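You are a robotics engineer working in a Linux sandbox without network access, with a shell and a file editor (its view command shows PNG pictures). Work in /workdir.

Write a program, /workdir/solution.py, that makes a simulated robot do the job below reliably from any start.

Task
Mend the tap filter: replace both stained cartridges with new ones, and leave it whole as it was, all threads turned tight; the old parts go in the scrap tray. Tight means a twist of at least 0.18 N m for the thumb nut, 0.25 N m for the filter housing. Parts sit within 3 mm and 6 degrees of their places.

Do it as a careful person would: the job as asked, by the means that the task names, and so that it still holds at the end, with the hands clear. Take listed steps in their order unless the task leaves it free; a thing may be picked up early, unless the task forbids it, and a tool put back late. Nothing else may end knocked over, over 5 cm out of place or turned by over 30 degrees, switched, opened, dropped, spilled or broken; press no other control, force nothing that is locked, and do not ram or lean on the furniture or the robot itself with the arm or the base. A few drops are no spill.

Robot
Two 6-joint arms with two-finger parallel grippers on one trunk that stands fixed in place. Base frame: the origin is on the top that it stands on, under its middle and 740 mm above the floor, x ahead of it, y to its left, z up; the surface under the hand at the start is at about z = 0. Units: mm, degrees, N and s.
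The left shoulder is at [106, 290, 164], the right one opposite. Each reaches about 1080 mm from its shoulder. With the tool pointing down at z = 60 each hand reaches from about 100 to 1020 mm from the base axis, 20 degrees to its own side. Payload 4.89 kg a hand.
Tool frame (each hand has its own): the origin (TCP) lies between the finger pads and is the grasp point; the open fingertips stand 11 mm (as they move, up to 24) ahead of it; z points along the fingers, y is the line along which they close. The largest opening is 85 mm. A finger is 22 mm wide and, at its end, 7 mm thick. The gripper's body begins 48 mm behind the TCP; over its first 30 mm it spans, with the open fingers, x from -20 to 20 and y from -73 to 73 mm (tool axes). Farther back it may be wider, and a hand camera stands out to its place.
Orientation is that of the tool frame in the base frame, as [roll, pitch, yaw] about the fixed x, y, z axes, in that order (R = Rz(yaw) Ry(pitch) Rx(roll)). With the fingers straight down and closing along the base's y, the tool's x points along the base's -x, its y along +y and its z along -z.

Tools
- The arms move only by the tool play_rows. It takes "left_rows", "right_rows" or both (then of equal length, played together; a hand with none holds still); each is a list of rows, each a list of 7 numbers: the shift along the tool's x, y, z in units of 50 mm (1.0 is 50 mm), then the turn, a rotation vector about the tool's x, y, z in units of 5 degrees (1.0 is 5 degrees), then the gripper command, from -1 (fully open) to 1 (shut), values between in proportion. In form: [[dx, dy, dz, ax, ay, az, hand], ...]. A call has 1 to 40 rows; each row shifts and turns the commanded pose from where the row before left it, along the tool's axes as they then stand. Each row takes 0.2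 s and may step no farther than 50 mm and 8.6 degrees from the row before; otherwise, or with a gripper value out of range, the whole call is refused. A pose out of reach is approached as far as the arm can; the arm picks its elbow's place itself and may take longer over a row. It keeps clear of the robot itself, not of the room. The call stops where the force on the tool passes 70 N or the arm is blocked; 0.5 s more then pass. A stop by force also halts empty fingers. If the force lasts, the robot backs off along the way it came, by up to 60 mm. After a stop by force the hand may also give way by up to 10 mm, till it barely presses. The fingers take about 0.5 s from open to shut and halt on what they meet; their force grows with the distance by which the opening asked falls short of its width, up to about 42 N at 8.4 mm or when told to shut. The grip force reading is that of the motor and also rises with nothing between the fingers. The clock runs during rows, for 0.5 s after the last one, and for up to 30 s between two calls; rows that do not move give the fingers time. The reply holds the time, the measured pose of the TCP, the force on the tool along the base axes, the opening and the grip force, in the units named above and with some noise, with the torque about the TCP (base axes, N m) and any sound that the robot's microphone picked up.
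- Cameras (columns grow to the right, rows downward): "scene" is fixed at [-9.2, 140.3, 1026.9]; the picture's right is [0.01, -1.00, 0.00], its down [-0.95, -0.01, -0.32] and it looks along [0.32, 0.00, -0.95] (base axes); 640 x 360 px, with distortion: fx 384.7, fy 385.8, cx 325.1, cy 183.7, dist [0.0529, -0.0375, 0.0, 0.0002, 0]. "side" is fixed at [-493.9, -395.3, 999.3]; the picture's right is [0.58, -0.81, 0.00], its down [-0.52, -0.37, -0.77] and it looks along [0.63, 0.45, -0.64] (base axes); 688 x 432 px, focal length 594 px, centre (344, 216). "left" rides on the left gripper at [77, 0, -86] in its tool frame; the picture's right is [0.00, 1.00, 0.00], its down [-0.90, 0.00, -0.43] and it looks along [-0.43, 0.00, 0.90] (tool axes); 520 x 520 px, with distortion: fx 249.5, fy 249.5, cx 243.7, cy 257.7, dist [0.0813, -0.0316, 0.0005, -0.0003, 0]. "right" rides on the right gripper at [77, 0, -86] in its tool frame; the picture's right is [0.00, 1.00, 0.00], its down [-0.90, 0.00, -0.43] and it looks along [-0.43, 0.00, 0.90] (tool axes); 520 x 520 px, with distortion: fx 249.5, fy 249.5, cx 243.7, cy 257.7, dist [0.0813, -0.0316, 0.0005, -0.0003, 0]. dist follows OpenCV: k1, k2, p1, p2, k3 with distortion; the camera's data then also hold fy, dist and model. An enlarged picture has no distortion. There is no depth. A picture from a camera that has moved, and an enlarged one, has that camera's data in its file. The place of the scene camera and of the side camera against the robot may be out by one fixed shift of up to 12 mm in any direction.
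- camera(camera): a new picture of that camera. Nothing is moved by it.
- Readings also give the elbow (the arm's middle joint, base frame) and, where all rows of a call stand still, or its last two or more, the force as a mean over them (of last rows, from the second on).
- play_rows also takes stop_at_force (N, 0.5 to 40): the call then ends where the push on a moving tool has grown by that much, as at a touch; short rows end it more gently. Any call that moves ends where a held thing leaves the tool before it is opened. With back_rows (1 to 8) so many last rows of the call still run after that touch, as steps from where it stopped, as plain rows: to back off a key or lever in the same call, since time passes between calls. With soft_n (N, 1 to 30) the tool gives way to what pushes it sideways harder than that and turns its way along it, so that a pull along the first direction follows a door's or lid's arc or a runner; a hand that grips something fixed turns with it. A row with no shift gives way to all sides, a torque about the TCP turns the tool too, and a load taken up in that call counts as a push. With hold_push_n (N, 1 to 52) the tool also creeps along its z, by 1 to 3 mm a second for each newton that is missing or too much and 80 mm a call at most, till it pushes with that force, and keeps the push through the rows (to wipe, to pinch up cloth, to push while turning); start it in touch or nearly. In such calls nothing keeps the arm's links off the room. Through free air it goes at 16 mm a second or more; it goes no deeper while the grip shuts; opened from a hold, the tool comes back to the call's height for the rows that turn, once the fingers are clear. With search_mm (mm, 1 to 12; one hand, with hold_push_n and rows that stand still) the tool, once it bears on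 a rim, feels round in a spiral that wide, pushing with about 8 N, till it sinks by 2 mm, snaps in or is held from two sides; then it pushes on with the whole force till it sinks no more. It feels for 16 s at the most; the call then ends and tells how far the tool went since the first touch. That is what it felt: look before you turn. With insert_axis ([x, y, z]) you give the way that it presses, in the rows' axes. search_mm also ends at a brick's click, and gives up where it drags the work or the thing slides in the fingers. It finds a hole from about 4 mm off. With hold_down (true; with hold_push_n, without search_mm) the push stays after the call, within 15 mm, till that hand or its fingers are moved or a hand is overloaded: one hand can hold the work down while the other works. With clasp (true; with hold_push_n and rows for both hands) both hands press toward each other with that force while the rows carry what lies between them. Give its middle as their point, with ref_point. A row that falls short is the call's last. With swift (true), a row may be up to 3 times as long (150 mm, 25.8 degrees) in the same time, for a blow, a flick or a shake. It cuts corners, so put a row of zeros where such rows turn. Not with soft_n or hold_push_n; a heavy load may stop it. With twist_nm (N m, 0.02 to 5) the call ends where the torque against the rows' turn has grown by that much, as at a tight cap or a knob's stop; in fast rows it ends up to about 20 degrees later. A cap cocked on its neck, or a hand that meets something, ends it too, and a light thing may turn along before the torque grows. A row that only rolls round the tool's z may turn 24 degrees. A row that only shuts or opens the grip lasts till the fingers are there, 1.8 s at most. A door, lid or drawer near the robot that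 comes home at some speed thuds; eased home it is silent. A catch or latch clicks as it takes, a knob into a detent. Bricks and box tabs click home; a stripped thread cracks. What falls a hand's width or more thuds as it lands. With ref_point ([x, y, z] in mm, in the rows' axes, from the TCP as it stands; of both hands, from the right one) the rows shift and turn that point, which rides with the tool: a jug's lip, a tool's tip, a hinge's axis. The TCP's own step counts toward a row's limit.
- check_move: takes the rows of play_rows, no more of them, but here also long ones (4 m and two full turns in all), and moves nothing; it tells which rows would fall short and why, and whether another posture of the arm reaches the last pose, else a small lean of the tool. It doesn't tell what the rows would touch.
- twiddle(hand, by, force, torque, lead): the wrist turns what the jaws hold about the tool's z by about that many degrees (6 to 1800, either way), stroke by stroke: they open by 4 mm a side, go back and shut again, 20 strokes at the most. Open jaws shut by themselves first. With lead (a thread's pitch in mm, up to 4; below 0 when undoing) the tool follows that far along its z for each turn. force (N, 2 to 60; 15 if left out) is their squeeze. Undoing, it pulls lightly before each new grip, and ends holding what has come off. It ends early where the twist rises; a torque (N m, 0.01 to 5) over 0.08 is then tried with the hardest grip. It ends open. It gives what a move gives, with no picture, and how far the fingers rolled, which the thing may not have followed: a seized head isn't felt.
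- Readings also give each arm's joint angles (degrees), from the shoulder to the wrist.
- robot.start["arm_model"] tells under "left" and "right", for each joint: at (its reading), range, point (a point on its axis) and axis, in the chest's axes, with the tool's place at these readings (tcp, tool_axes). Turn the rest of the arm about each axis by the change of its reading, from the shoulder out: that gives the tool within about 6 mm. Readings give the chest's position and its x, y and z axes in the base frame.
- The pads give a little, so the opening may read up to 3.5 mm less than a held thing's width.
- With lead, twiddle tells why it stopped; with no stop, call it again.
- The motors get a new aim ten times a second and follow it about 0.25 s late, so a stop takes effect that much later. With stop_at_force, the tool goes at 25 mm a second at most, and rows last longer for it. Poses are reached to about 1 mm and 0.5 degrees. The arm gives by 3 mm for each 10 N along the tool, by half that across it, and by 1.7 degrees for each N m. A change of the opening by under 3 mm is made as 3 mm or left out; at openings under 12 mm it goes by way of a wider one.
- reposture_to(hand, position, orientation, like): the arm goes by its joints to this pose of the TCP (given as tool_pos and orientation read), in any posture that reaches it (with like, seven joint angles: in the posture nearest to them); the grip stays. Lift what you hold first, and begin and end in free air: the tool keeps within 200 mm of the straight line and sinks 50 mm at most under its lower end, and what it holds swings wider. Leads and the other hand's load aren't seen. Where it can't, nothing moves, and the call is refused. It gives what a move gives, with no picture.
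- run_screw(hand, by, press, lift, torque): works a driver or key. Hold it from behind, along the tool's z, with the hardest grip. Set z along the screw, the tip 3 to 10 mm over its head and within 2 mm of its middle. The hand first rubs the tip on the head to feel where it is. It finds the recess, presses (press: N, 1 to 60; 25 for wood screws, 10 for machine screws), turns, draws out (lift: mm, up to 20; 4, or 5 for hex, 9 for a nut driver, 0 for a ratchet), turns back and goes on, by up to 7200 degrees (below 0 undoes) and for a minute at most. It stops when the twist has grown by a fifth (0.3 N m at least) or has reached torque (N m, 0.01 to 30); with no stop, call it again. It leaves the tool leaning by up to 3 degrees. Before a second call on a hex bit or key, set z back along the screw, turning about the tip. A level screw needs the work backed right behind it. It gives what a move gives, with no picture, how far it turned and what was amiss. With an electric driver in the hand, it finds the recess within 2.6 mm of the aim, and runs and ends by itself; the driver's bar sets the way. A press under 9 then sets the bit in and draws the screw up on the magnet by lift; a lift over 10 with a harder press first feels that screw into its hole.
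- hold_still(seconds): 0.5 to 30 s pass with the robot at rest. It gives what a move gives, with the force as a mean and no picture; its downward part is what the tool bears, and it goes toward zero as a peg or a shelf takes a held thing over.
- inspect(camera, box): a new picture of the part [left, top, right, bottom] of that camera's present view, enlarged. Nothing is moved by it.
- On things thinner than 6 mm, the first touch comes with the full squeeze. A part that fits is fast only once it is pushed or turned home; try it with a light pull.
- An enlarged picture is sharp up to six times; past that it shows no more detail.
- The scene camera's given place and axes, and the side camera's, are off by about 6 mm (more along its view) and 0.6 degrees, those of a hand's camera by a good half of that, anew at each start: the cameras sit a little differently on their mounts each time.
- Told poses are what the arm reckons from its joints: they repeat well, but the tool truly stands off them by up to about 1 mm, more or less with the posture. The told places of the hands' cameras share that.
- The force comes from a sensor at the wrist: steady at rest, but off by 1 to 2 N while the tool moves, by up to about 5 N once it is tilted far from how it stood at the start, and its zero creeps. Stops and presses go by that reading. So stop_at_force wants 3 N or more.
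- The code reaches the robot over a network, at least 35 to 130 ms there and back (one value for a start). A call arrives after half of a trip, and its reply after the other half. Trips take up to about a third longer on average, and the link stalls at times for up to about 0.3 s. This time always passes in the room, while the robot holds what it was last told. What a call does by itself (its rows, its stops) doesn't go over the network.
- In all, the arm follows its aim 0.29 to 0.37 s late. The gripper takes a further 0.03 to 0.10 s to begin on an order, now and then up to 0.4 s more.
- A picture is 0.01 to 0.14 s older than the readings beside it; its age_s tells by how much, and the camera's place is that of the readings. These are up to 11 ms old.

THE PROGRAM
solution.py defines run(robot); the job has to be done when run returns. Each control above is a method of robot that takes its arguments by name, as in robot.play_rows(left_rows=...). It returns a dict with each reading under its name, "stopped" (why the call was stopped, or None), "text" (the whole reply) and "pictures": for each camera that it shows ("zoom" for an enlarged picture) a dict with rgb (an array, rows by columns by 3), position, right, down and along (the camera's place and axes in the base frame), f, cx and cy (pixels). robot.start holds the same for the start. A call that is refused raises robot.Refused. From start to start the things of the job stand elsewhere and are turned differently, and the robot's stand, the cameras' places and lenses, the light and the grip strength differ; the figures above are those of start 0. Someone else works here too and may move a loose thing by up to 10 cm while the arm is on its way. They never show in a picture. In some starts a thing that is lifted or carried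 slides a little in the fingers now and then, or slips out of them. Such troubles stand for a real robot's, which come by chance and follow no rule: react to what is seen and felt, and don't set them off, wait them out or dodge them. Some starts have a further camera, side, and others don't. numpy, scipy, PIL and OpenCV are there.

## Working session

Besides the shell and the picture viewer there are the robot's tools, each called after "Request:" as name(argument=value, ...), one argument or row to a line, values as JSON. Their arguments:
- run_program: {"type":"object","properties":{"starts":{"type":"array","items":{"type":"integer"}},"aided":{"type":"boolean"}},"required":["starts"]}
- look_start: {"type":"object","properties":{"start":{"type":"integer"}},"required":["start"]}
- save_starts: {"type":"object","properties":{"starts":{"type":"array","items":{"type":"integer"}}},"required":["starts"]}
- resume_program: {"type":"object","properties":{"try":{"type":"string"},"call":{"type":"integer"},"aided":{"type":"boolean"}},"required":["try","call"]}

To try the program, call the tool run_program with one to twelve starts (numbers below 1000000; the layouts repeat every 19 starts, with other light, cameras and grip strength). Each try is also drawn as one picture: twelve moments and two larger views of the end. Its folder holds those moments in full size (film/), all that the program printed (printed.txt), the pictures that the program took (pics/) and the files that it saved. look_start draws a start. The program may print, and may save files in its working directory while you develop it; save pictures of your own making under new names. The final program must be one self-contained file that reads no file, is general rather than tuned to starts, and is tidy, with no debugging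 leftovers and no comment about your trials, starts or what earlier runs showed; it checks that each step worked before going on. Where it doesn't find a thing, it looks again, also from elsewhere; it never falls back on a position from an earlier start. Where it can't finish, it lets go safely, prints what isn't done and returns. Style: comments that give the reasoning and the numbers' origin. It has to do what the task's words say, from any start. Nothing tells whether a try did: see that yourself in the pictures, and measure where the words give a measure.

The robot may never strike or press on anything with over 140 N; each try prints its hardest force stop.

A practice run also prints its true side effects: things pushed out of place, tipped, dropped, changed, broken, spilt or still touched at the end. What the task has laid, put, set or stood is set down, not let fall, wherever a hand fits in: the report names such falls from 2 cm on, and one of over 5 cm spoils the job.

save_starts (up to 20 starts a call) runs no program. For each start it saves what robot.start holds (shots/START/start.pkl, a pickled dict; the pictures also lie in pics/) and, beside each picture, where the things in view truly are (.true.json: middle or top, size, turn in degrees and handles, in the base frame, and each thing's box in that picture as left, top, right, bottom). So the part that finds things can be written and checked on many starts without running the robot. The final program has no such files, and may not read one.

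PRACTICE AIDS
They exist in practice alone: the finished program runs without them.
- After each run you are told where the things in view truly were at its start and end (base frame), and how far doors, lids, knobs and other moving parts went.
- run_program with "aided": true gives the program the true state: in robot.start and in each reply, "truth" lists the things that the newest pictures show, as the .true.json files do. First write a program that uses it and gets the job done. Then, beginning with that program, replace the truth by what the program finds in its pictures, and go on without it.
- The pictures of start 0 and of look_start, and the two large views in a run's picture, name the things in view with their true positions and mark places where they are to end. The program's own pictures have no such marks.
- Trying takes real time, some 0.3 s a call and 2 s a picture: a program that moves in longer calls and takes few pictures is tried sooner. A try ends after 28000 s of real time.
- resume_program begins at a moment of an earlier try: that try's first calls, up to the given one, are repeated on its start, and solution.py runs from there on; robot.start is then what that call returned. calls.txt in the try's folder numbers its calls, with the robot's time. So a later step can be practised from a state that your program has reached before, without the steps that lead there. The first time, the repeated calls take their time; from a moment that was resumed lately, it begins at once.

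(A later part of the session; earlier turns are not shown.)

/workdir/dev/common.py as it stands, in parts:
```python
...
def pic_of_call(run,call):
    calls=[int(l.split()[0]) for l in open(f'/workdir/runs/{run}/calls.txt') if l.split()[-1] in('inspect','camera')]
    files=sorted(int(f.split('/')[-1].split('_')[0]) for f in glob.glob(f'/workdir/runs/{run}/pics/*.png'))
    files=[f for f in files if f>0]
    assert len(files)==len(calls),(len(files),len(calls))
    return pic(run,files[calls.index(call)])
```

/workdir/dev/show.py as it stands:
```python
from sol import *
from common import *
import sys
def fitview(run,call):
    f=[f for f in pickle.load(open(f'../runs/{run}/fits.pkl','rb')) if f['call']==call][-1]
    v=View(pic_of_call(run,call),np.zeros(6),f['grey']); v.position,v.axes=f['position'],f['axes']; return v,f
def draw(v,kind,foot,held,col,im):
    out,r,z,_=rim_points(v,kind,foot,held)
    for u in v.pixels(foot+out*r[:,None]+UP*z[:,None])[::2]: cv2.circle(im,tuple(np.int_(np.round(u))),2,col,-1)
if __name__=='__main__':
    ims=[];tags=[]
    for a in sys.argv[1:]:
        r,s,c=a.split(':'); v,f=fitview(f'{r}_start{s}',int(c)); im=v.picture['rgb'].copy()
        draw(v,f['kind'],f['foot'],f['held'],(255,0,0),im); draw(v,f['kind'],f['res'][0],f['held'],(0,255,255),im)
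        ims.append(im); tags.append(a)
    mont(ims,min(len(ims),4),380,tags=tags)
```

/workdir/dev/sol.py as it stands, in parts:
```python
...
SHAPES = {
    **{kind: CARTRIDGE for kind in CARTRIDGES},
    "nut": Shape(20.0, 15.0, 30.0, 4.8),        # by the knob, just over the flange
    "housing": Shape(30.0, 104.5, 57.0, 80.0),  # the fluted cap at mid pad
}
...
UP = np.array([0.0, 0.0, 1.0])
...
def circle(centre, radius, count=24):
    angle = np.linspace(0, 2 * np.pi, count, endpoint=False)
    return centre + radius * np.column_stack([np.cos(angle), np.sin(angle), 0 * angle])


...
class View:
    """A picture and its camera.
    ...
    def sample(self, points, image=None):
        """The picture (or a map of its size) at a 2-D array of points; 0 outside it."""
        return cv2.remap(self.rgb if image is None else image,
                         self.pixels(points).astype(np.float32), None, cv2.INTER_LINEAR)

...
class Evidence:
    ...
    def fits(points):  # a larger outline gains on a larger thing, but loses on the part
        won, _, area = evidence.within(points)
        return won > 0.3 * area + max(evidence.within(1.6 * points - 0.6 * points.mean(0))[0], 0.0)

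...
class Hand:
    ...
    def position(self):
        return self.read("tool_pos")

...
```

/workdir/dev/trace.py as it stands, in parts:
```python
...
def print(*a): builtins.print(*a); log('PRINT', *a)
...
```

Request:
run_program(
  starts=[151,152,153,154,155,156,157,158,159,160,161,162],
)

```text
start 151: the program ran to its end; ended at 727 s after 417 calls; force stops 0; side effects: none; picture: runs/022_start151/film.png
truly, at the start (base frame, mm): bowl seal middle [259.0, 99.0, 35.0], turned -102.0 degrees; sediment cartridge middle [98.0, -39.0, 5.0], turned 87.0 degrees; carbon cartridge middle [259.0, 99.0, 72.0], turned -102.0 degrees; sediment cartridge middle [102.0, -169.0, 5.0], turned 19.0 degrees; resin cartridge middle [259.0, 99.0, 106.0], turned -102.0 degrees; filter housing middle [259.0, 99.0, 89.0], turned -102.0 degrees; stained cartridge middle [259.0, 99.0, 55.0], turned -102.0 degrees; stained cartridge middle [259.0, 99.0, 89.0], turned -102.0 degrees; scrap top [304.0, -118.0, 1.0], turned -109.0 degrees; leaflet middle [609.0, 113.0, 129.0], turned -115.0 degrees; scrap tray middle [304.0, -118.0, 11.0], turned -109.0 degrees
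truly, at the end (base frame, mm): bowl seal middle [259.0, 99.0, 35.0], turned -102.0 degrees; sediment cartridge middle [259.0, 99.0, 89.0], turned 86.0 degrees; carbon cartridge middle [259.0, 99.0, 72.0], turned -92.0 degrees; sediment cartridge middle [259.0, 98.0, 55.0], turned 19.0 degrees; resin cartridge middle [258.0, 99.0, 106.0], turned -101.0 degrees; filter housing middle [259.0, 99.0, 89.0], turned 67.0 degrees; stained cartridge middle [315.0, -91.0, 9.0], turned -132.0 degrees; stained cartridge middle [292.0, -143.0, 9.0], turned 168.0 degrees; scrap top [304.0, -118.0, 1.0], turned -109.0 degrees; leaflet middle [609.0, 113.0, 129.0], turned -115.0 degrees; scrap tray middle [304.0, -118.0, 11.0], turned -109.0 degrees
The nut is tightened to 0.3 N m.
The housing is tightened to 0.4 N m.
The filter is mended, and the old cartridges lie in the tray.

start 152: the program ran to its end; ended at 767 s after 549 calls; force stops 0; side effects: none; picture: runs/022_start152/film.png
truly, at the start (base frame, mm): bowl seal middle [219.0, 102.0, 33.0], turned -94.0 degrees; sediment cartridge middle [113.0, 87.0, 3.0], turned 104.0 degrees; carbon cartridge middle [219.0, 102.0, 70.0], turned -94.0 degrees; sediment cartridge middle [135.0, -195.0, 3.0], turned 90.0 degrees; resin cartridge middle [219.0, 102.0, 104.0], turned -94.0 degrees; filter housing middle [219.0, 102.0, 87.0], turned -94.0 degrees; stained cartridge middle [219.0, 102.0, 53.0], turned -94.0 degrees; stained cartridge middle [219.0, 102.0, 87.0], turned -94.0 degrees; scrap top [314.0, -93.0, -1.0], turned 61.0 degrees; leaflet middle [567.0, 207.0, 127.0], turned -100.0 degrees; scrap tray middle [314.0, -93.0, 9.0], turned 61.0 degrees
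truly, at the end (base frame, mm): bowl seal middle [219.0, 102.0, 33.0], turned -94.0 degrees; sediment cartridge middle [220.0, 103.0, 53.0], turned 134.0 degrees; carbon cartridge middle [219.0, 102.0, 70.0], turned -96.0 degrees; sediment cartridge middle [219.0, 102.0, 87.0], turned 90.0 degrees; resin cartridge middle [219.0, 103.0, 104.0], turned -95.0 degrees; filter housing middle [219.0, 102.0, 87.0], turned 42.0 degrees; stained cartridge middle [329.0, -69.0, 7.0], turned -124.0 degrees; stained cartridge middle [297.0, -117.0, 7.0], turned 156.0 degrees; scrap top [314.0, -93.0, -1.0], turned 61.0 degrees; scrap tray middle [314.0, -93.0, 9.0], turned 61.0 degrees
The nut is tightened to 0.3 N m.
The housing is tightened to 0.4 N m.
The filter is mended, and the old cartridges lie in the tray.

start 153: the program ran to its end; ended at 788 s after 439 calls; force stops 0; side effects: none; picture: runs/022_start153/film.png
truly, at the start (base frame, mm): bowl seal middle [314.0, 100.0, 35.0], turned -98.0 degrees; sediment cartridge middle [111.0, -89.0, 5.0], turned 46.0 degrees; carbon cartridge middle [314.0, 100.0, 72.0], turned -98.0 degrees; sediment cartridge middle [219.0, 170.0, 5.0], turned 42.0 degrees; resin cartridge middle [314.0, 100.0, 106.0], turned -98.0 degrees; thumb nut middle [314.0, 100.0, 122.0], turned -98.0 degrees; filter housing middle [314.0, 100.0, 89.0], turned -98.0 degrees; stained cartridge middle [314.0, 100.0, 55.0], turned -98.0 degrees; stained cartridge middle [314.0, 100.0, 89.0], turned -98.0 degrees; scrap top [292.0, -127.0, 1.0], turned -95.0 degrees; leaflet middle [594.0, -5.0, 129.0], turned -108.0 degrees; scrap tray middle [292.0, -127.0, 11.0], turned -95.0 degrees
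truly, at the end (base frame, mm): bowl seal middle [314.0, 100.0, 35.0], turned -98.0 degrees; sediment cartridge middle [314.0, 101.0, 55.0], turned 47.0 degrees; carbon cartridge middle [313.0, 101.0, 72.0], turned -98.0 degrees; sediment cartridge middle [313.0, 101.0, 89.0], turned 42.0 degrees; resin cartridge middle [313.0, 100.0, 106.0], turned -107.0 degrees; thumb nut middle [314.0, 100.0, 122.0], turned 75.0 degrees; filter housing middle [314.0, 100.0, 89.0], turned 35.0 degrees; stained cartridge middle [296.0, -98.0, 9.0], turned -139.0 degrees; stained cartridge middle [289.0, -155.0, 9.0], turned -158.0 degrees; scrap top [292.0, -127.0, 1.0], turned -95.0 degrees; leaflet middle [594.0, -5.0, 129.0], turned -108.0 degrees
Trouble with the carbon cartridge: stopped in row 7 (right hand): the held thing left the tool; the commanded pose is now the measured one
The nut is tightened to 0.3 N m.
The housing is tightened to 0.4 N m.
The filter is mended, and the old cartridges lie in the tray.

start 154: the program ran to its end; ended at 733 s after 401 calls; force stops 0; side effects: none; picture: runs/022_start154/film.png
truly, at the start (base frame, mm): sediment cartridge middle [134.0, 105.0, 4.0], turned -165.0 degrees; carbon cartridge middle [226.0, 141.0, 71.0], turned -78.0 degrees; sediment cartridge middle [180.0, -20.0, 4.0], turned 147.0 degrees; resin cartridge middle [226.0, 141.0, 105.0], turned -78.0 degrees; filter housing middle [226.0, 141.0, 87.0], turned -78.0 degrees; stained cartridge middle [226.0, 141.0, 54.0], turned -78.0 degrees; stained cartridge middle [226.0, 141.0, 88.0], turned -78.0 degrees; scrap top [326.0, -154.0, -1.0], turned -88.0 degrees; leaflet middle [545.0, 83.0, 128.0], turned -83.0 degrees; scrap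 tray middle [326.0, -154.0, 9.0], turned -88.0 degrees
truly, at the end (base frame, mm): bowl seal middle [226.0, 141.0, 33.0], turned -78.0 degrees; sediment cartridge middle [226.0, 141.0, 54.0], turned -155.0 degrees; carbon cartridge middle [226.0, 140.0, 71.0], turned -79.0 degrees; sediment cartridge middle [226.0, 141.0, 88.0], turned 148.0 degrees; resin cartridge middle [226.0, 141.0, 105.0], turned -88.0 degrees; filter housing middle [226.0, 141.0, 87.0], turned 81.0 degrees; stained cartridge middle [326.0, -125.0, 8.0], turned -98.0 degrees; stained cartridge middle [326.0, -183.0, 8.0], turned -160.0 degrees; scrap top [326.0, -154.0, -1.0], turned -88.0 degrees; leaflet middle [545.0, 83.0, 128.0], turned -83.0 degrees; scrap tray middle [326.0, -154.0, 9.0], turned -88.0 degrees
The nut is tightened to 0.3 N m.
The housing is tightened to 0.4 N m.
The filter is mended, and the old cartridges lie in the tray.

start 155: the program ran to its end; ended at 755 s after 414 calls; force stops 0; side effects: none; picture: runs/022_start155/film.png
truly, at the start (base frame, mm): bowl seal middle [286.0, 161.0, 34.0], turned -120.0 degrees; sediment cartridge middle [127.0, 184.0, 5.0], turned 169.0 degrees; carbon cartridge middle [286.0, 161.0, 72.0], turned -120.0 degrees; sediment cartridge middle [150.0, 43.0, 5.0], turned 91.0 degrees; resin cartridge middle [286.0, 161.0, 106.0], turned -120.0 degrees; filter housing middle [286.0, 161.0, 89.0], turned -120.0 degrees; stained cartridge middle [286.0, 161.0, 55.0], turned -120.0 degrees; stained cartridge middle [286.0, 161.0, 89.0], turned -120.0 degrees; scrap top [233.0, -140.0, 0.0], turned 2.0 degrees; leaflet middle [527.0, 144.0, 129.0], turned -136.0 degrees
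truly, at the end (base frame, mm): bowl seal middle [286.0, 161.0, 34.0], turned -120.0 degrees; sediment cartridge middle [285.0, 161.0, 89.0], turned 175.0 degrees; carbon cartridge middle [286.0, 162.0, 72.0], turned -88.0 degrees; sediment cartridge middle [286.0, 161.0, 55.0], turned 133.0 degrees; resin cartridge middle [286.0, 161.0, 106.0], turned -129.0 degrees; filter housing middle [286.0, 161.0, 89.0], turned 58.0 degrees; stained cartridge middle [207.0, -140.0, 9.0], turned 50.0 degrees; stained cartridge middle [262.0, -137.0, 9.0], turned -121.0 degrees; scrap top [233.0, -140.0, 0.0], turned 2.0 degrees; leaflet middle [527.0, 144.0, 129.0], turned -136.0 degrees
Trouble with the nut: it is not where it was last seen
The nut is tightened to 0.3 N m.
The housing is tightened to 0.4 N m.
The filter is mended, and the old cartridges lie in the tray.

start 156: the program ran to its end; ended at 885 s after 547 calls; force stops 0; side effects: none; picture: runs/022_start156/film.png
truly, at the start (base frame, mm): bowl seal middle [284.0, 240.0, 31.0], turned -82.0 degrees; sediment cartridge middle [165.0, 186.0, 2.0], turned 118.0 degrees; carbon cartridge middle [284.0, 240.0, 69.0], turned -82.0 degrees; sediment cartridge middle [284.0, 113.0, 2.0], turned -119.0 degrees; resin cartridge middle [284.0, 240.0, 103.0], turned -82.0 degrees; filter housing middle [284.0, 240.0, 85.0], turned -82.0 degrees; stained cartridge middle [284.0, 240.0, 52.0], turned -82.0 degrees; stained cartridge middle [284.0, 240.0, 86.0], turned -82.0 degrees; scrap top [177.0, -51.0, -3.0], turned -142.0 degrees; leaflet middle [505.0, 363.0, 126.0], turned -91.0 degrees
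truly, at the end (base frame, mm): bowl seal middle [284.0, 240.0, 31.0], turned -82.0 degrees; sediment cartridge middle [284.0, 241.0, 86.0], turned 119.0 degrees; carbon cartridge middle [283.0, 240.0, 69.0], turned -82.0 degrees; sediment cartridge middle [284.0, 240.0, 52.0], turned -119.0 degrees; resin cartridge middle [284.0, 240.0, 103.0], turned -112.0 degrees; thumb nut middle [284.0, 240.0, 119.0], turned 65.0 degrees; filter housing middle [284.0, 240.0, 85.0], turned 70.0 degrees; stained cartridge middle [200.0, -33.0, 6.0], turned -52.0 degrees; stained cartridge middle [152.0, -70.0, 6.0], turned -82.0 degrees; scrap top [177.0, -51.0, -3.0], turned -142.0 degrees
Trouble with the nut: it has shifted in the fingers
Trouble with the nut: it has shifted in the fingers
The nut is tightened to 0.3 N m.
The housing is tightened to 0.4 N m.
The filter is mended, and the old cartridges lie in the tray.

start 157: the program ran to its end; ended at 727 s after 408 calls; force stops 0; side effects: none; picture: runs/022_start157/film.png
truly, at the start (base frame, mm): bowl seal middle [274.0, 110.0, 32.0], turned -101.0 degrees; sediment cartridge middle [117.0, 17.0, 2.0], turned -140.0 degrees; carbon cartridge middle [274.0, 110.0, 69.0], turned -101.0 degrees; sediment cartridge middle [148.0, 115.0, 2.0], turned -77.0 degrees; resin cartridge middle [274.0, 110.0, 103.0], turned -101.0 degrees; thumb nut middle [274.0, 110.0, 119.0], turned -101.0 degrees; filter housing middle [274.0, 110.0, 86.0], turned -101.0 degrees; stained cartridge middle [274.0, 110.0, 52.0], turned -101.0 degrees; stained cartridge middle [274.0, 110.0, 86.0], turned -101.0 degrees; scrap top [207.0, -137.0, -2.0], turned -91.0 degrees; leaflet middle [530.0, -52.0,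 126.0], turned -89.0 degrees; scrap tray middle [207.0, -137.0, 8.0], turned -91.0 degrees
truly, at the end (base frame, mm): bowl seal middle [274.0, 110.0, 32.0], turned -101.0 degrees; sediment cartridge middle [274.0, 111.0, 52.0], turned -139.0 degrees; carbon cartridge middle [274.0, 110.0, 69.0], turned -102.0 degrees; sediment cartridge middle [274.0, 109.0, 86.0], turned -72.0 degrees; resin cartridge middle [274.0, 109.0, 103.0], turned -112.0 degrees; thumb nut middle [274.0, 110.0, 119.0], turned 51.0 degrees; filter housing middle [274.0, 110.0, 86.0], turned 65.0 degrees; stained cartridge middle [210.0, -108.0, 6.0], turned -122.0 degrees; stained cartridge middle [206.0, -164.0, 6.0], turned 179.0 degrees; scrap top [207.0, -137.0, -2.0], turned -91.0 degrees; leaflet middle [530.0, -52.0, 126.0], turned -89.0 degrees
The nut is tightened to 0.3 N m.
The housing is tightened to 0.4 N m.
The filter is mended, and the old cartridges lie in the tray.

start 158: the program ran to its end; ended at 755 s after 414 calls; force stops 0; side effects: none; picture: runs/022_start158/film.png
truly, at the start (base frame, mm): bowl seal middle [271.0, 163.0, 32.0], turned -105.0 degrees; sediment cartridge middle [188.0, -5.0, 3.0], turned -115.0 degrees; carbon cartridge middle [271.0, 163.0, 70.0], turned -105.0 degrees; sediment cartridge middle [418.0, 116.0, 3.0], turned 73.0 degrees; resin cartridge middle [271.0, 163.0, 104.0], turned -105.0 degrees; filter housing middle [271.0, 163.0, 87.0], turned -105.0 degrees; stained cartridge middle [271.0, 163.0, 53.0], turned -105.0 degrees; stained cartridge middle [271.0, 163.0, 87.0], turned -105.0 degrees; scrap top [137.0, -157.0, -2.0], turned 106.0 degrees; leaflet middle [586.0, 105.0, 127.0], turned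 -99.0 degrees
truly, at the end (base frame, mm): bowl seal middle [271.0, 163.0, 32.0], turned -105.0 degrees; sediment cartridge middle [271.0, 164.0, 53.0], turned -125.0 degrees; carbon cartridge middle [271.0, 163.0, 70.0], turned -105.0 degrees; sediment cartridge middle [271.0, 163.0, 87.0], turned 73.0 degrees; resin cartridge middle [271.0, 162.0, 104.0], turned -104.0 degrees; filter housing middle [271.0, 163.0, 87.0], turned 57.0 degrees; stained cartridge middle [146.0, -185.0, 7.0], turned -93.0 degrees; stained cartridge middle [128.0, -127.0, 7.0], turned -114.0 degrees; scrap top [137.0, -157.0, -2.0], turned 106.0 degrees; leaflet middle [586.0, 105.0, 127.0], turned -99.0 degrees
The nut is tightened to 0.3 N m.
The housing is tightened to 0.4 N m.
The filter is mended, and the old cartridges lie in the tray.

start 159: the program ran to its end; ended at 721 s after 429 calls; force stops 0; side effects: none; picture: runs/022_start159/film.png
truly, at the start (base frame, mm): bowl seal middle [321.0, 85.0, 36.0], turned -99.0 degrees; sediment cartridge middle [91.0, 59.0, 7.0], turned 8.0 degrees; carbon cartridge middle [321.0, 85.0, 74.0], turned -99.0 degrees; sediment cartridge middle [212.0, 162.0, 7.0], turned -87.0 degrees; resin cartridge middle [321.0, 85.0, 108.0], turned -99.0 degrees; filter housing middle [321.0, 85.0, 90.0], turned -99.0 degrees; stained cartridge middle [321.0, 85.0, 57.0], turned -99.0 degrees; stained cartridge middle [321.0, 85.0, 91.0], turned -99.0 degrees; scrap top [343.0, -107.0, 2.0], turned -77.0 degrees; leaflet middle [645.0, 116.0, 131.0], turned -115.0 degrees; scrap tray middle [343.0, -107.0, 12.0], turned -77.0 degrees
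truly, at the end (base frame, mm): bowl seal middle [321.0, 85.0, 36.0], turned -99.0 degrees; sediment cartridge middle [321.0, 86.0, 91.0], turned 4.0 degrees; carbon cartridge middle [321.0, 85.0, 74.0], turned -100.0 degrees; sediment cartridge middle [321.0, 86.0, 57.0], turned -98.0 degrees; resin cartridge middle [321.0, 85.0, 108.0], turned -98.0 degrees; filter housing middle [321.0, 85.0, 90.0], turned 66.0 degrees; stained cartridge middle [337.0, -78.0, 11.0], turned -129.0 degrees; stained cartridge middle [349.0, -134.0, 11.0], turned -129.0 degrees; scrap top [343.0, -107.0, 2.0], turned -77.0 degrees; scrap tray middle [343.0, -107.0, 12.0], turned -77.0 degrees; leaflet middle [645.0, 116.0, 131.0], turned -115.0 degrees
The nut is tightened to 0.3 N m.
The housing is tightened to 0.4 N m.
The filter is mended, and the old cartridges lie in the tray.

start 160: the program ran to its end; ended at 733 s after 412 calls; force stops 0; side effects: none; picture: runs/022_start160/film.png
truly, at the start (base frame, mm): bowl seal middle [317.0, 44.0, 32.0], turned -97.0 degrees; sediment cartridge middle [96.0, -82.0, 2.0], turned 88.0 degrees; carbon cartridge middle [317.0, 44.0, 69.0], turned -97.0 degrees; sediment cartridge middle [258.0, -125.0, 2.0], turned 163.0 degrees; resin cartridge middle [317.0, 44.0, 103.0], turned -97.0 degrees; filter housing middle [317.0, 44.0, 86.0], turned -97.0 degrees; stained cartridge middle [317.0, 44.0, 52.0], turned -97.0 degrees; stained cartridge middle [317.0, 44.0, 86.0], turned -97.0 degrees; scrap top [374.0, -234.0, -2.0], turned -123.0 degrees; scrap tray middle [374.0, -234.0, 8.0], turned -123.0 degrees; leaflet middle [640.0, 143.0, 126.0], turned -107.0 degrees
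truly, at the end (base frame, mm): bowl seal middle [317.0, 44.0, 32.0], turned -97.0 degrees; sediment cartridge middle [317.0, 43.0, 86.0], turned 88.0 degrees; carbon cartridge middle [317.0, 43.0, 69.0], turned -98.0 degrees; sediment cartridge middle [317.0, 44.0, 52.0], turned 164.0 degrees; resin cartridge middle [317.0, 44.0, 103.0], turned -107.0 degrees; filter housing middle [317.0, 44.0, 86.0], turned 93.0 degrees; stained cartridge middle [392.0, -211.0, 6.0], turned -127.0 degrees; stained cartridge middle [357.0, -257.0, 6.0], turned 163.0 degrees; scrap top [374.0, -234.0, -2.0], turned -123.0 degrees; leaflet middle [640.0, 143.0, 126.0], turned -107.0 degrees; scrap tray middle [374.0, -234.0, 8.0], turned -123.0 degrees
The nut is tightened to 0.3 N m.
The housing is tightened to 0.4 N m.
The filter is mended, and the old cartridges lie in the tray.

start 161: the program ran to its end; ended at 754 s after 435 calls; force stops 0; side effects: none; picture: runs/022_start161/film.png
truly, at the start (base frame, mm): bowl seal middle [350.0, 158.0, 36.0], turned -90.0 degrees; sediment cartridge middle [176.0, -105.0, 6.0], turned 156.0 degrees; carbon cartridge middle [350.0, 158.0, 73.0], turned -90.0 degrees; sediment cartridge middle [216.0, 116.0, 6.0], turned -136.0 degrees; resin cartridge middle [350.0, 158.0, 107.0], turned -90.0 degrees; filter housing middle [350.0, 158.0, 90.0], turned -90.0 degrees; stained cartridge middle [350.0, 158.0, 56.0], turned -90.0 degrees; stained cartridge middle [350.0, 158.0, 90.0], turned -90.0 degrees; scrap top [396.0, -63.0, 2.0], turned 153.0 degrees; leaflet middle [671.0, 219.0, 131.0], turned -83.0 degrees; scrap tray middle [396.0, -63.0, 12.0], turned 153.0 degrees
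truly, at the end (base frame, mm): bowl seal middle [350.0, 158.0, 36.0], turned -90.0 degrees; sediment cartridge middle [349.0, 159.0, 56.0], turned 165.0 degrees; carbon cartridge middle [350.0, 158.0, 73.0], turned -89.0 degrees; sediment cartridge middle [350.0, 159.0, 90.0], turned -136.0 degrees; resin cartridge middle [350.0, 158.0, 107.0], turned -98.0 degrees; filter housing middle [350.0, 158.0, 90.0], turned 80.0 degrees; stained cartridge middle [425.0, -76.0, 10.0], turned -120.0 degrees; stained cartridge middle [368.0, -49.0, 10.0], turned -100.0 degrees; scrap top [396.0, -63.0, 2.0], turned 153.0 degrees; leaflet middle [671.0, 219.0, 131.0], turned -83.0 degrees; scrap tray middle [396.0, -63.0, 12.0], turned 153.0 degrees
Trouble with the resin cartridge: it is not where it was last seen
The nut is tightened to 0.3 N m.
The housing is tightened to 0.4 N m.
The filter is mended, and the old cartridges lie in the tray.

start 162: the program ran to its end; ended at 759 s after 425 calls; force stops 0; side effects: none; picture: runs/022_start162/film.png
truly, at the start (base frame, mm): bowl seal middle [243.0, 116.0, 36.0], turned -77.0 degrees; sediment cartridge middle [158.0, 6.0, 6.0], turned 83.0 degrees; carbon cartridge middle [243.0, 116.0, 73.0], turned -77.0 degrees; sediment cartridge middle [100.0, 123.0, 6.0], turned -102.0 degrees; resin cartridge middle [243.0, 116.0, 107.0], turned -77.0 degrees; thumb nut middle [243.0, 116.0, 123.0], turned -77.0 degrees; filter housing middle [243.0, 116.0, 90.0], turned -77.0 degrees; stained cartridge middle [243.0, 116.0, 56.0], turned -77.0 degrees; stained cartridge middle [243.0, 116.0, 90.0], turned -77.0 degrees; scrap top [324.0, -90.0, 2.0], turned -84.0 degrees; leaflet middle [541.0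, 272.0, 130.0], turned -85.0 degrees; scrap tray middle [324.0, -90.0, 12.0], turned -84.0 degrees
truly, at the end (base frame, mm): bowl seal middle [243.0, 116.0, 36.0], turned -77.0 degrees; sediment cartridge middle [243.0, 116.0, 56.0], turned 83.0 degrees; carbon cartridge middle [244.0, 117.0, 73.0], turned -77.0 degrees; sediment cartridge middle [243.0, 116.0, 90.0], turned -102.0 degrees; resin cartridge middle [243.0, 116.0, 107.0], turned -77.0 degrees; thumb nut middle [243.0, 116.0, 123.0], turned -158.0 degrees; filter housing middle [243.0, 116.0, 90.0], turned 91.0 degrees; stained cartridge middle [322.0, -62.0, 10.0], turned -77.0 degrees; stained cartridge middle [327.0, -117.0, 10.0], turned -148.0 degrees; scrap top [324.0, -90.0, 2.0], turned -84.0 degrees; scrap tray middle [324.0, -90.0, 12.0], turned -84.0 degrees
The nut is tightened to 0.3 N m.
The housing is tightened to 0.4 N m.
The filter is mended, and the old cartridges lie in the tray.
```

```bash
cd /workdir && for s in 021_start146 021_start148 022_start153; do echo == $s; grep -n -B8 -A14 "PRINT Trouble" runs/$s/out.txt | cut -c1-170; done
```

```text
== 021_start146
115-  430.4  fit  carbon cartridge
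116-  430.4   take  left carbon cartridge [hold0,hold30]
117-  437.1    travel  left ([358.  -59.   73.9] y84 t0) -> True  
118-  437.1    measure left carbon [358.  -59.   -0.3] -> [358.1 -59.5  -0.3] d=[ 0.1 -0.5  0. ] q=0.96 face=1.00 ways=2 held=False call=249 
119-  442.0    feel left ([358.1 -59.5  25.4] y84 t0) 5.00 -> False  [358.5 -60.   25.9]
120-  442.0    measure left carbon [358.1 -59.5  -0.3] -> [358.  -59.1  -0.3] d=[-0.1  0.4  0. ] q=0.89 face=1.00 ways=2 held=True call=252 
121-  447.6   lower_on_rod  left carbon cartridge
122-  450.1     STOP play_rows stopped in row 8 (left hand): the held thing left the tool; the commanded pose is now the measured one
123:  450.1  PRINT Trouble with the carbon cartridge: stopped in row 8 (left hand): the held thing left the tool; the commanded pose is now the measured one
124-  450.1  let_go 
125-  454.0   feel left ([356.9 -58.8 197.7] y84 t0) 20.00 -> False  [356.9 -58.7 197.3]
126-  455.3  find  carbon cartridge
127-  455.3   measure left carbon [ 101.3 -118.3   66.7] -> None  
128-  455.3   measure left carbon [352.5 -62.5  -0.3] -> [355.4 -65.2  -0.3] d=[ 2.9 -2.7  0. ] q=0.87 face=1.00 ways=2 held=False call=262 
129-  455.3  tray None
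130-  455.3  fit  carbon cartridge
131-  455.3   take  left carbon cartridge [hold0,hold30]
132-  461.0    travel  left ([355.4 -65.2  73.9] y84 t0) -> True  
133-  461.0    measure left carbon [355.4 -65.2  -0.3] -> [355.6 -65.4  -0.3] d=[ 0.3 -0.2  0. ] q=0.93 face=1.00 ways=2 held=False call=267 
134-  465.9    feel left ([355.6 -65.4  25.4] y84 t0) 5.00 -> False  [355.8 -65.2  26.1]
135-  465.9    measure left carbon [355.6 -65.4  -0.3] -> [355.5 -65.8  -0.3] d=[-0.2 -0.4  0. ] q=0.90 face=1.00 ways=2 held=True call=270 
136-  471.5   lower_on_rod  left carbon cartridge
137-  477.0    travel  left ([ 101.3 -118.3  178.4] y84 t0) -> True  
== 021_start148
116-  407.5   take  right carbon cartridge [hold0,hold30]
117-  413.3    travel  right ([229.4   1.4  74.6] y353 t0) -> True  
118-  413.3    measure right carbon [229.4   1.4   0.4] -> [229.5   1.3   0.4] d=[ 0.1 -0.1  0. ] q=0.83 face=1.00 ways=2 held=False call=256 
119-  419.1    feel right ([229.5   1.3  26.1] y353 t0) 5.00 -> False  [229.7   1.5  26.4]
120-  419.1    measure right carbon [229.5   1.3   0.4] -> [229.6   1.3   0.4] d=[0.1 0.  0. ] q=0.79 face=1.00 ways=2 held=True call=260 
121-  422.5   lower_on_rod  right carbon cartridge
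122-  426.7     STOP play_rows stopped in row 18 (right hand): the held thing left the tool; the commanded pose is now the measured one
123-  426.7     HEARD heard: thud
124:  426.7  PRINT Trouble with the carbon cartridge: stopped in row 18 (right hand): the held thing left the tool; the commanded pose is now the measured one
125-  426.7  let_go 
126-  429.4   feel right ([294.4 198.3 198.4] y352 t0) 20.00 -> False  [294.2 198.4 198.2]
127-  430.6  find  carbon cartridge
128-  430.6   measure right carbon [295.5 203.1  67.4] -> None d=[ 3.4 -0.7  0. ] q=0.45 face=0.12 ways=2 held=False call=269 
129-  430.6   measure right carbon [212.5  17.5   0.4] -> [200.6   9.3   0.4] d=[-11.9  -8.2   0. ] q=0.81 face=1.00 ways=2 held=False call=270 
130-  430.6  tray None
131-  430.6  fit  carbon cartridge
132-  430.6   take  right carbon cartridge [hold0,hold30]
133-  435.8    travel  right ([200.6   9.3  74.6] y352 t0) -> True  
134-  435.8    measure right carbon [200.6   9.3   0.4] -> [200.6   9.5   0.4] d=[-0.   0.3  0. ] q=0.82 face=1.00 ways=2 held=False call=274 
135-  440.4    feel right ([200.6   9.5  26.1] y352 t0) 5.00 -> False  [200.9   9.9  26. ]
136-  440.4    measure right carbon [200.6   9.5   0.4] -> [200.7   9.6   0.4] d=[0.1 0.  0. ] q=0.77 face=1.00 ways=2 held=True call=277 
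137-  443.8   lower_on_rod  right carbon cartridge
138-  448.5    travel  right ([295.5 203.1 179.1] y352 t0) -> True  
== 022_start153
114-  410.8  fit  carbon cartridge
115-  410.8   take  right carbon cartridge [hold0,hold30]
116-  415.6    travel  right ([400.2   2.5  71.3] y216 t0) -> True  
117-  415.6    measure right carbon [400.2   2.5  -2.9] -> [400.5   1.9  -2.9] d=[ 0.3 -0.6  0. ] q=0.95 face=1.00 ways=2 held=False call=257 
118-  420.3    feel right ([400.5   1.9  22.8] y216 t0) 5.00 -> False  [400.3   2.2  22.8]
119-  420.3    measure right carbon [400.5   1.9  -2.9] -> [400.6   2.3  -2.9] d=[0.  0.3 0. ] q=0.95 face=1.00 ways=2 held=True call=260 
120-  424.4   lower_on_rod  right carbon cartridge
121-  426.5     STOP play_rows stopped in row 7 (right hand): the held thing left the tool; the commanded pose is now the measured one
122:  426.5  PRINT Trouble with the carbon cartridge: stopped in row 7 (right hand): the held thing left the tool; the commanded pose is now the measured one
123-  426.5  let_go 
124-  430.4   feel right ([400.7   2.5 195.1] y215 t0) 20.00 -> False  [400.    2.2 194.4]
125-  431.6  find  carbon cartridge
126-  431.6   measure right carbon [313.4 100.9  64.1] -> None d=[ 0.3 -0.3  0. ] q=0.36 face=0.12 ways=2 held=False call=269 
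127-  431.6   measure right carbon [372.5  30.   -2.9] -> [373.2  36.   -2.9] d=[0.7 6.  0. ] q=0.89 face=1.00 ways=2 held=False call=270 
128-  431.6  tray [ 291.1 -116.9   84.8]
129-  431.6  fit  carbon cartridge
130-  431.6   take  right carbon cartridge [hold0,hold30]
131-  437.9    travel  right ([373.2  36.   71.3] y185 t0) -> True  
132-  437.9    measure right carbon [373.2  36.   -2.9] -> [373.3  36.   -2.9] d=[0.1 0.1 0. ] q=0.92 face=1.00 ways=2 held=False call=275 
133-  442.6    feel right ([373.3  36.   22.8] y185 t0) 5.00 -> False  [373.3  36.2  23.3]
134-  442.6    measure right carbon [373.3  36.   -2.9] -> [373.6  35.8  -2.9] d=[ 0.4 -0.2  0. ] q=0.92 face=1.00 ways=2 held=True call=278 
135-  447.8   lower_on_rod  right carbon cartridge
136-  453.1    travel  right ([313.4 100.9 175.8] y185 t0) -> True  
```

```bash
cd /workdir && grep -n -A60 "fit  nut" runs/022_start156/out.txt | cut -c1-190 | head -70
```

```text
154:  494.1  fit  nut
155-  494.1   take  right nut [hold0]
156-  499.8    travel  right ([195.2 108.1  66.9] y345 t0) -> True  
157-  499.8    measure right nut [195.2 108.1  -6.5] -> [194.8 108.6  -6.5] d=[-0.4  0.5  0. ] q=0.88 face=1.00 ways=2 held=False call=309 
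158-  505.2    feel right ([194.8 108.6  21.7] y345 t0) 5.00 -> False  [194.4 108.4  22.1]
159-  505.2    measure right nut [194.8 108.6  -6.5] -> [195.  108.3  -6.5] d=[ 0.2 -0.3  0. ] q=0.85 face=1.00 ways=2 held=True call=313 
160-  509.6   lower_on_rod  right nut
161-  514.1    travel  right ([283.6 240.2 174.7] y345 t0) -> True  
162-  514.1    measure right nut [283.7 240.1 146.4] [[ 1.  -0.3 -0. ]] -> None d=[-0.3  0.1  0. ] q=0.70 face=0.46 ways=1 held=True call=319 
163-  514.1  PRINT Trouble with the nut: it has shifted in the fingers
164-  514.1  let_go 
165-  515.1   feel right ([283.6 240.2 176.3] y345 t0) 20.00 -> False  [283.6 240.2 176.3]
166-  515.1   set_aside  right
167-  519.2    travel  right ([187.8 157.1  51.7] y345 t0) -> True  
168-  524.3    feel right ([187.8 157.1  15.7] y345 t0) 4.00 10.00 -> True  [188.1 157.1  21.7]
169-  527.7    measure right nut [187.8 157.1  -6.5] -> [187.7 157.   -6.5] d=[-0.1 -0.1  0. ] q=0.76 face=1.00 ways=2 held=False call=327 
170-  528.9  find  nut
171-  528.9   measure right nut [283.6 240.2 119. ] -> None  
172-  528.9   measure right nut [192.5 155.   -6.5] -> [187.7 156.9  -6.5] d=[-4.8  1.9  0. ] q=0.81 face=1.00 ways=2 held=False call=330 
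173-  528.9  tray None
174:  528.9  fit  nut
175-  528.9   take  right nut [hold0]
176-  532.4    travel  right ([187.7 156.9  66.9] y345 t0) -> True  
177-  532.4    measure right nut [187.7 156.9  -6.5] -> [187.7 156.9  -6.5] d=[0. 0. 0.] q=0.87 face=1.00 ways=2 held=False call=334 
178-  535.9    feel right ([187.7 156.9  21.7] y345 t0) 5.00 -> False  [188.1 156.6  21.7]
179-  535.9    measure right nut [187.7 156.9  -6.5] -> [187.5 156.8  -6.5] d=[-0.2 -0.2  0. ] q=0.79 face=1.00 ways=2 held=True call=337 
180-  539.2   lower_on_rod  right nut
181-  544.6    travel  right ([283.6 240.2 174.7] y345 t0) -> True  
182-  544.6    measure right nut [284.  240.5 146.2] [[ 1.  -0.3 -0. ]] -> None d=[ 0. -0. -0.] q=0.70 face=0.44 ways=1 held=True call=343 
183-  544.6  PRINT Trouble with the nut: it has shifted in the fingers
184-  544.6  let_go 
185-  545.6   feel right ([283.6 240.2 176.3] y345 t0) 20.00 -> False  [284.  240.6 176.4]
186-  545.6   set_aside  right
187-  550.8    travel  right ([187.8 157.1  51.7] y345 t0) -> True  
188-  556.9    feel right ([187.8 157.1  15.7] y345 t0) 4.00 10.00 -> True  [187.4 156.8  22.1]
189-  561.4    measure right nut [187.8 157.1  -6.5] -> [187.1 156.5  -6.5] d=[-0.7 -0.6  0. ] q=0.77 face=1.00 ways=2 held=False call=354 
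190-  562.6  find  nut
191-  562.6   measure right nut [283.6 240.2 119. ] -> None  
192-  562.6   measure right nut [192.5 155.   -6.5] -> [187.1 156.5  -6.5] d=[-5.4  1.5  0. ] q=0.81 face=1.00 ways=2 held=False call=357 
193-  562.6   measure side nut [172.5 147.5  -6.5] -> [177.6 152.2  -6.5] d=[5.1 4.7 0. ] q=0.68 face=0.79 ways=2 held=False call=360 
194-  562.6   measure side nut [ 515.  -460.    -6.5] -> None d=[ 7.2 12.5  0. ] q=0.30 face=0.17 ways=2 held=False call=361 
195-  562.6   measure side nut [ 695.  -425.    -6.5] -> None d=[-2.7  2.   0. ] q=0.34 face=0.33 ways=2 held=False call=362 
196-  568.4   travel  right ([187.1 156.5 260. ] y364 t0) -> True  
197-  568.4   measure right nut [283.6 240.2 119. ] -> None d=[-0.  -2.5  0. ] q=0.31 face=0.02 ways=2 held=False call=367 
198-  568.4   measure right nut [190.  157.5  -6.5] -> [187.4 156.3  -6.5] d=[-2.6 -1.2  0. ] q=0.73 face=1.00 ways=2 held=False call=368 
199-  573.5   travel  right ([187.1 156.5 260. ] y244 t0) -> True  
200-  573.5   measure right nut [283.6 240.2 119. ] -> None d=[-5.4 -3.8  0. ] q=0.26 face=0.00 ways=2 held=False call=372 
201-  573.5   measure right nut [185.  152.5  -6.5] -> [187.2 156.2  -6.5] d=[2.2 3.7 0. ] q=0.86 face=1.00 ways=2 held=False call=373 
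202-  578.6   travel  right ([187.1 156.5 260. ] y124 t0) -> True  
203-  578.6   measure right nut [283.6 240.2 119. ] -> None d=[-5.5 -0.6  0. ] q=0.38 face=0.12 ways=2 held=False call=377 
204-  578.6   measure right nut [185.  157.5  -6.5] -> [187.1 156.2  -6.5] d=[ 2.1 -1.3  0. ] q=0.97 face=1.00 ways=2 held=False call=378 
205-  582.4   travel  right ([187.1 156.5 400. ] y124 t0) -> True  
206-  582.4   measure right nut [283.6 240.2 119. ] -> None d=[-4.3 -0.2  0. ] q=0.30 face=0.04 ways=2 held=False call=383 
207-  582.4   measure right nut [185.  157.5  -6.5] -> [186.6 156.3  -6.5] d=[ 1.6 -1.2  0. ] q=0.93 face=1.00 ways=2 held=False call=384 
208-  587.5   travel  right ([187.1 156.5 400. ] y244 t0) -> True  
209-  587.5   measure right nut [283.6 240.2 119. ] -> None d=[-3.5 -4.3  0. ] q=0.34 face=0.06 ways=2 held=False call=388 
210-  587.5   measure right nut [185.  152.5  -6.5] -> [187.3 155.6  -6.5] d=[2.3 3.1 0. ] q=0.86 face=1.00 ways=2 held=False call=389 
211-  593.8   travel  right ([187.1 156.5 400. ] y364 t0) -> True  
212-  593.8   measure right nut [283.6 240.2 119. ] -> None d=[ 4.7 -6.5  0. ] q=0.21 face=0.10 ways=2 held=False call=394 
213-  593.8   measure right nut [190.  155.   -6.5] -> [187.4 156.5  -6.5] d=[-2.6  1.5  0. ] q=0.67 face=1.00 ways=2 held=False call=395 
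214-  597.8   travel  right ([260.   0. 400.] y348 t0) -> True  
215-  597.8   measure right nut [283.6 240.2 119. ] -> None d=[ 0.2 -6.3  0. ] q=0.40 face=0.12 ways=2 held=False call=400 
216-  597.8   measure right nut [190.  150.   -6.5] -> [186.1 156.2  -6.5] d=[-3.9  6.2  0. ] q=0.82 face=1.00 ways=2 held=False call=401 
217-  602.9   travel  right ([260.   0. 400.] y228 t0) -> True  
218-  602.9   measure right nut [283.6 240.2 119. ] -> None d=[ 0.2 -3.3  0. ] q=0.22 face=0.04 ways=2 held=False call=405 
219-  602.9   measure right nut [187.5 147.5  -6.5] -> [185.6 155.2  -6.5] d=[-1.9  7.7  0. ] q=0.88 face=1.00 ways=2 held=False call=406 
220-  608.0   travel  right ([260.   0. 400.] y108 t0) -> True  
221-  608.0   measure right nut [283.6 240.2 119. ] -> None  
222-  608.0   measure right nut [185.  155.   -6.5] -> [185.2 156.2  -6.5] d=[0.2 1.2 0. ] q=0.79 face=1.00 ways=2 held=False call=410 
223-  610.9   travel  right ([260. 180. 400.] y119 t0) -> True  
```

```bash
cd /workdir && grep -H "PRINT Trouble" runs/01[5-7]*/out.txt runs/02[12]*/out.txt | grep -E "left the tool|slipped|shifted" | cut -c1-150; python dev/show.py 022:156:319 022:156:343 022:156:313
```

```text
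runs/016_start19/out.txt:  220.8  PRINT Trouble with the nut: stopped in row 16 (right hand): the held thing left the tool; the commanded pose is now 
runs/016_start19/out.txt:  634.7  PRINT Trouble with the housing: stopped in row 6 (right hand): the held thing left the tool; the commanded pose is n
runs/021_start146/out.txt:  450.1  PRINT Trouble with the carbon cartridge: stopped in row 8 (left hand): the held thing left the tool; the commanded 
runs/021_start148/out.txt:  426.7  PRINT Trouble with the carbon cartridge: stopped in row 18 (right hand): the held thing left the tool; the commande
runs/022_start153/out.txt:  426.5  PRINT Trouble with the carbon cartridge: stopped in row 7 (right hand): the held thing left the tool; the commanded
runs/022_start156/out.txt:  514.1  PRINT Trouble with the nut: it has shifted in the fingers
runs/022_start156/out.txt:  544.6  PRINT Trouble with the nut: it has shifted in the fingersTraceback (most recent call last):
  File "/workdir/dev/show.py", line 13, in <module>
    r,s,c=a.split(':'); v,f=fitview(f'{r}_start{s}',int(c)); im=v.picture['rgb'].copy()
                            ~~~~~~~^^^^^^^^^^^^^^^^^^^^^^^^
  File "/workdir/dev/show.py", line 5, in fitview
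    f=[f for f in pickle.load(open(f'../runs/{run}/fits.pkl','rb')) if f['call']==call][-1]
                              ~~~~^^^^^^^^^^^^^^^^^^^^^^^^^^^^^^^^
FileNotFoundError: [Errno 2] No such file or directory: '../runs/022_start156/fits.pkl'
```

View /workdir/dev/m1.png

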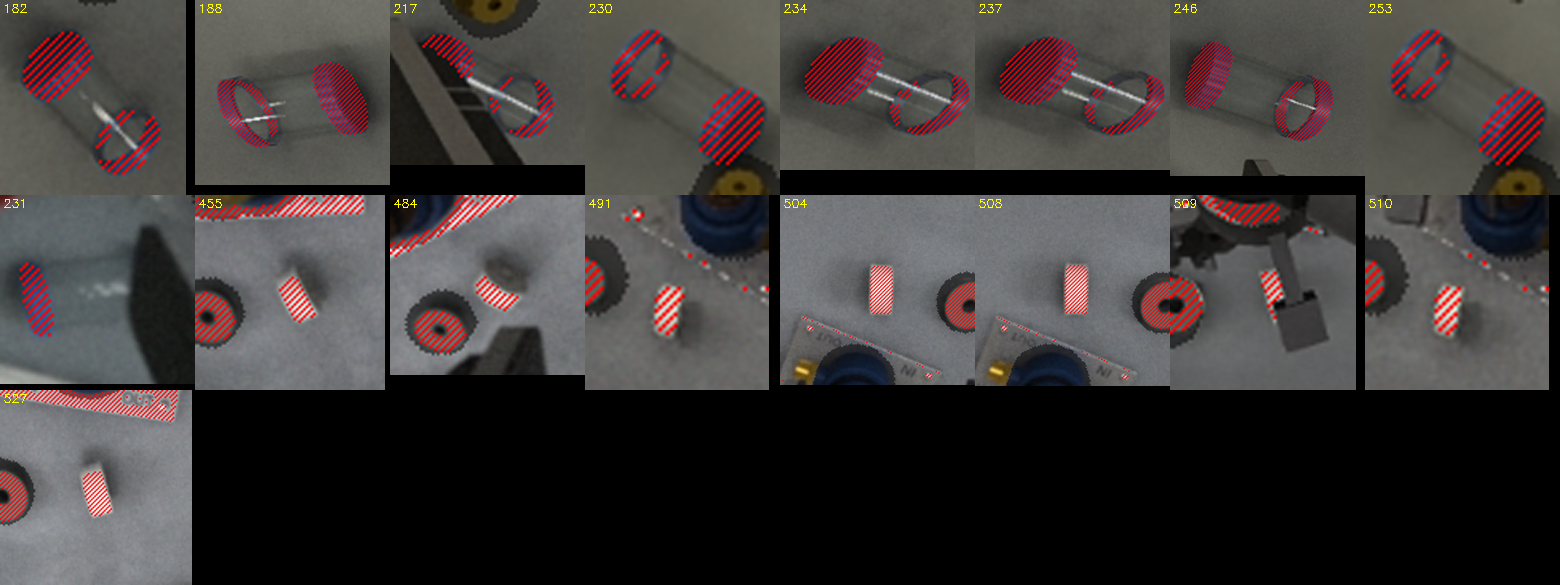

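```bash
cd /workdir/dev && cat show.py && python show.py 022:156:319 022:156:343 022:156:313
```

```text
from sol import *
from common import *
import sys
def fitview(run,call):
    f=[f for f in pickle.load(open(f'../runs/{run}/fits.pkl','rb')) if f['call']==call][-1]
    v=View(pic_of_call(run,call),np.zeros(6),f['grey']); v.position,v.axes=f['position'],f['axes']; return v,f
def draw(v,kind,foot,held,col,im):
    out,r,z,_=rim_points(v,kind,foot,held)
    for u in v.pixels(foot+out*r[:,None]+UP*z[:,None])[::2]: cv2.circle(im,tuple(np.int_(np.round(u))),2,col,-1)
if __name__=='__main__':
    ims=[];tags=[]
    for a in sys.argv[1:]:
        r,s,c=a.split(':'); v,f=fitview(f'{r}_start{s}',int(c)); im=v.picture['rgb'].copy()
        draw(v,f['kind'],f['foot'],f['held'],(255,0,0),im); draw(v,f['kind'],f['res'][0],f['held'],(0,255,255),im)
        ims.append(im); tags.append(a)
    mont(ims,min(len(ims),4),380,tags=tags)
```

View /workdir/dev/m1.png

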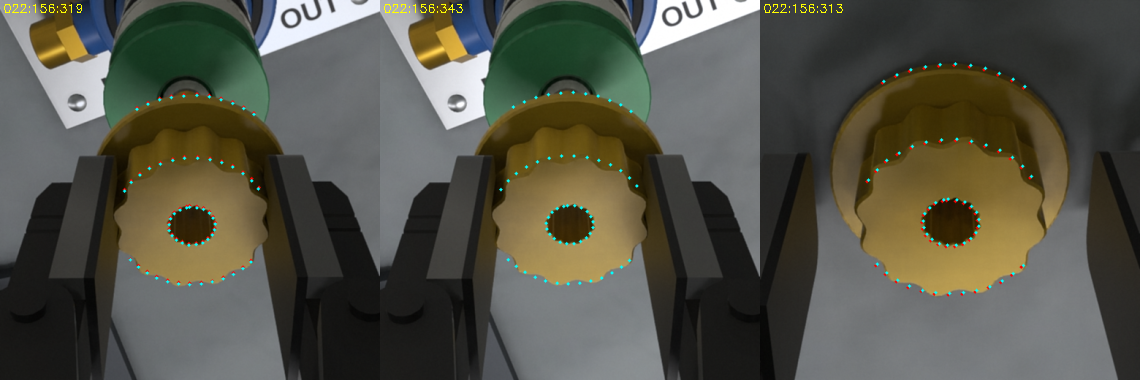

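```bash
cd /workdir/dev && cat common.py | head -50; cat > t35.py <<'EOF'
from show import *
import glob,os
rows=[]
for d in sorted(glob.glob('../runs/01[67]*')+glob.glob('../runs/02[12]*')):
    run=os.path.basename(d)
    try: fits=pickle.load(open(d+'/fits.pkl','rb'))
    except Exception as e: continue
    for f in fits:
        if f['res'][1]<0.6: continue
        try: pic=pic_of_call(run,f['call'])
        except Exception as e: continue
        if pic is None: continue
        v=View(pic,np.zeros(6),f['grey']); v.position,v.axes=f['position'],f['axes']
        k=f['kind']; sh=SHAPES[k]; foot=f['res'][0]
        face=np.array([circle(foot+UP*sh.height,s*sh.width) for s in (0.27,0.38)])
        rgb=v.sample(face)
        rows.append(dict(run=run,call=f['call'],kind=k,rgb=rgb,held=f['held'],q=f['res'][1],far=v.position[2]>800))
pickle.dump(rows,open('faces.pkl','wb')); print(len(rows))
EOF
time python t35.py
```

```text
import pickle,json,glob,numpy as np
def truth(s):
    seen={}
    for f in glob.glob(f'/workdir/shots/{s}/pics/*.true.json'):
        for o in json.load(open(f))['things']:
            k=json.dumps({a:b for a,b in o.items() if a!='box'})
            seen[k]=o
    return list(seen.values())
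def start(s): return pickle.load(open(f'/workdir/shots/{s}/start.pkl','rb'))
import cv2
def logs(pat='/workdir/runs/00[89]_*'):
    for d in sorted(glob.glob(pat)):
        yield d.split('start')[-1], pickle.load(open(d+'/log.pkl','rb'))
def mont(ims,cols,h,name='/workdir/dev/m1.png',tags=None):
    out=[]
    for k,i in enumerate(ims):
        if i.ndim==2: i=np.dstack([i]*3)
        i=np.ascontiguousarray(np.clip(i,0,255).astype(np.uint8)[:,:,::-1]); f=h/max(i.shape[:2])
        i=cv2.resize(i,None,fx=f,fy=f,interpolation=cv2.INTER_AREA if f<1 else cv2.INTER_CUBIC)
        if tags: cv2.putText(i,str(tags[k]),(3,12),0,0.4,(0,255,255),1)
        out.append(i)
    H=max(i.shape[0] for i in out); W=max(i.shape[1] for i in out)
    out=[np.pad(i,((0,H-i.shape[0]),(0,W-i.shape[1]),(0,0))) for i in out]
    while len(out)%cols: out.append(out[0]*0)
    cv2.imwrite(name,np.vstack([np.hstack(out[i:i+cols]) for i in range(0,len(out),cols)]))
def pic(run,n):
    f=glob.glob(f'/workdir/runs/{run}/pics/{n:03d}_*.png')[0]; d=json.load(open(f[:-3]+'json'))
    d={k:(np.array(v) if isinstance(v,list) else v) for k,v in d.items()}; d['rgb']=cv2.imread(f)[:,:,::-1].copy(); d['name']=f.split('_')[-1][:-4]; return d
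def pics(run,name): return sorted(int(f.split('/')[-1].split('_')[0]) for f in glob.glob(f'/workdir/runs/{run}/pics/*_{name}.png'))
def pic_of_call(run,call):
    calls=[int(l.split()[0]) for l in open(f'/workdir/runs/{run}/calls.txt') if l.split()[-1] in('inspect','camera')]
    files=sorted(int(f.split('/')[-1].split('_')[0]) for f in glob.glob(f'/workdir/runs/{run}/pics/*.png'))
    files=[f for f in files if f>0]
    assert len(files)==len(calls),(len(files),len(calls))
    return pic(run,files[calls.index(call)])
2728
real	0m29.316s
user	0m27.508s
sys	0m0.918s
```

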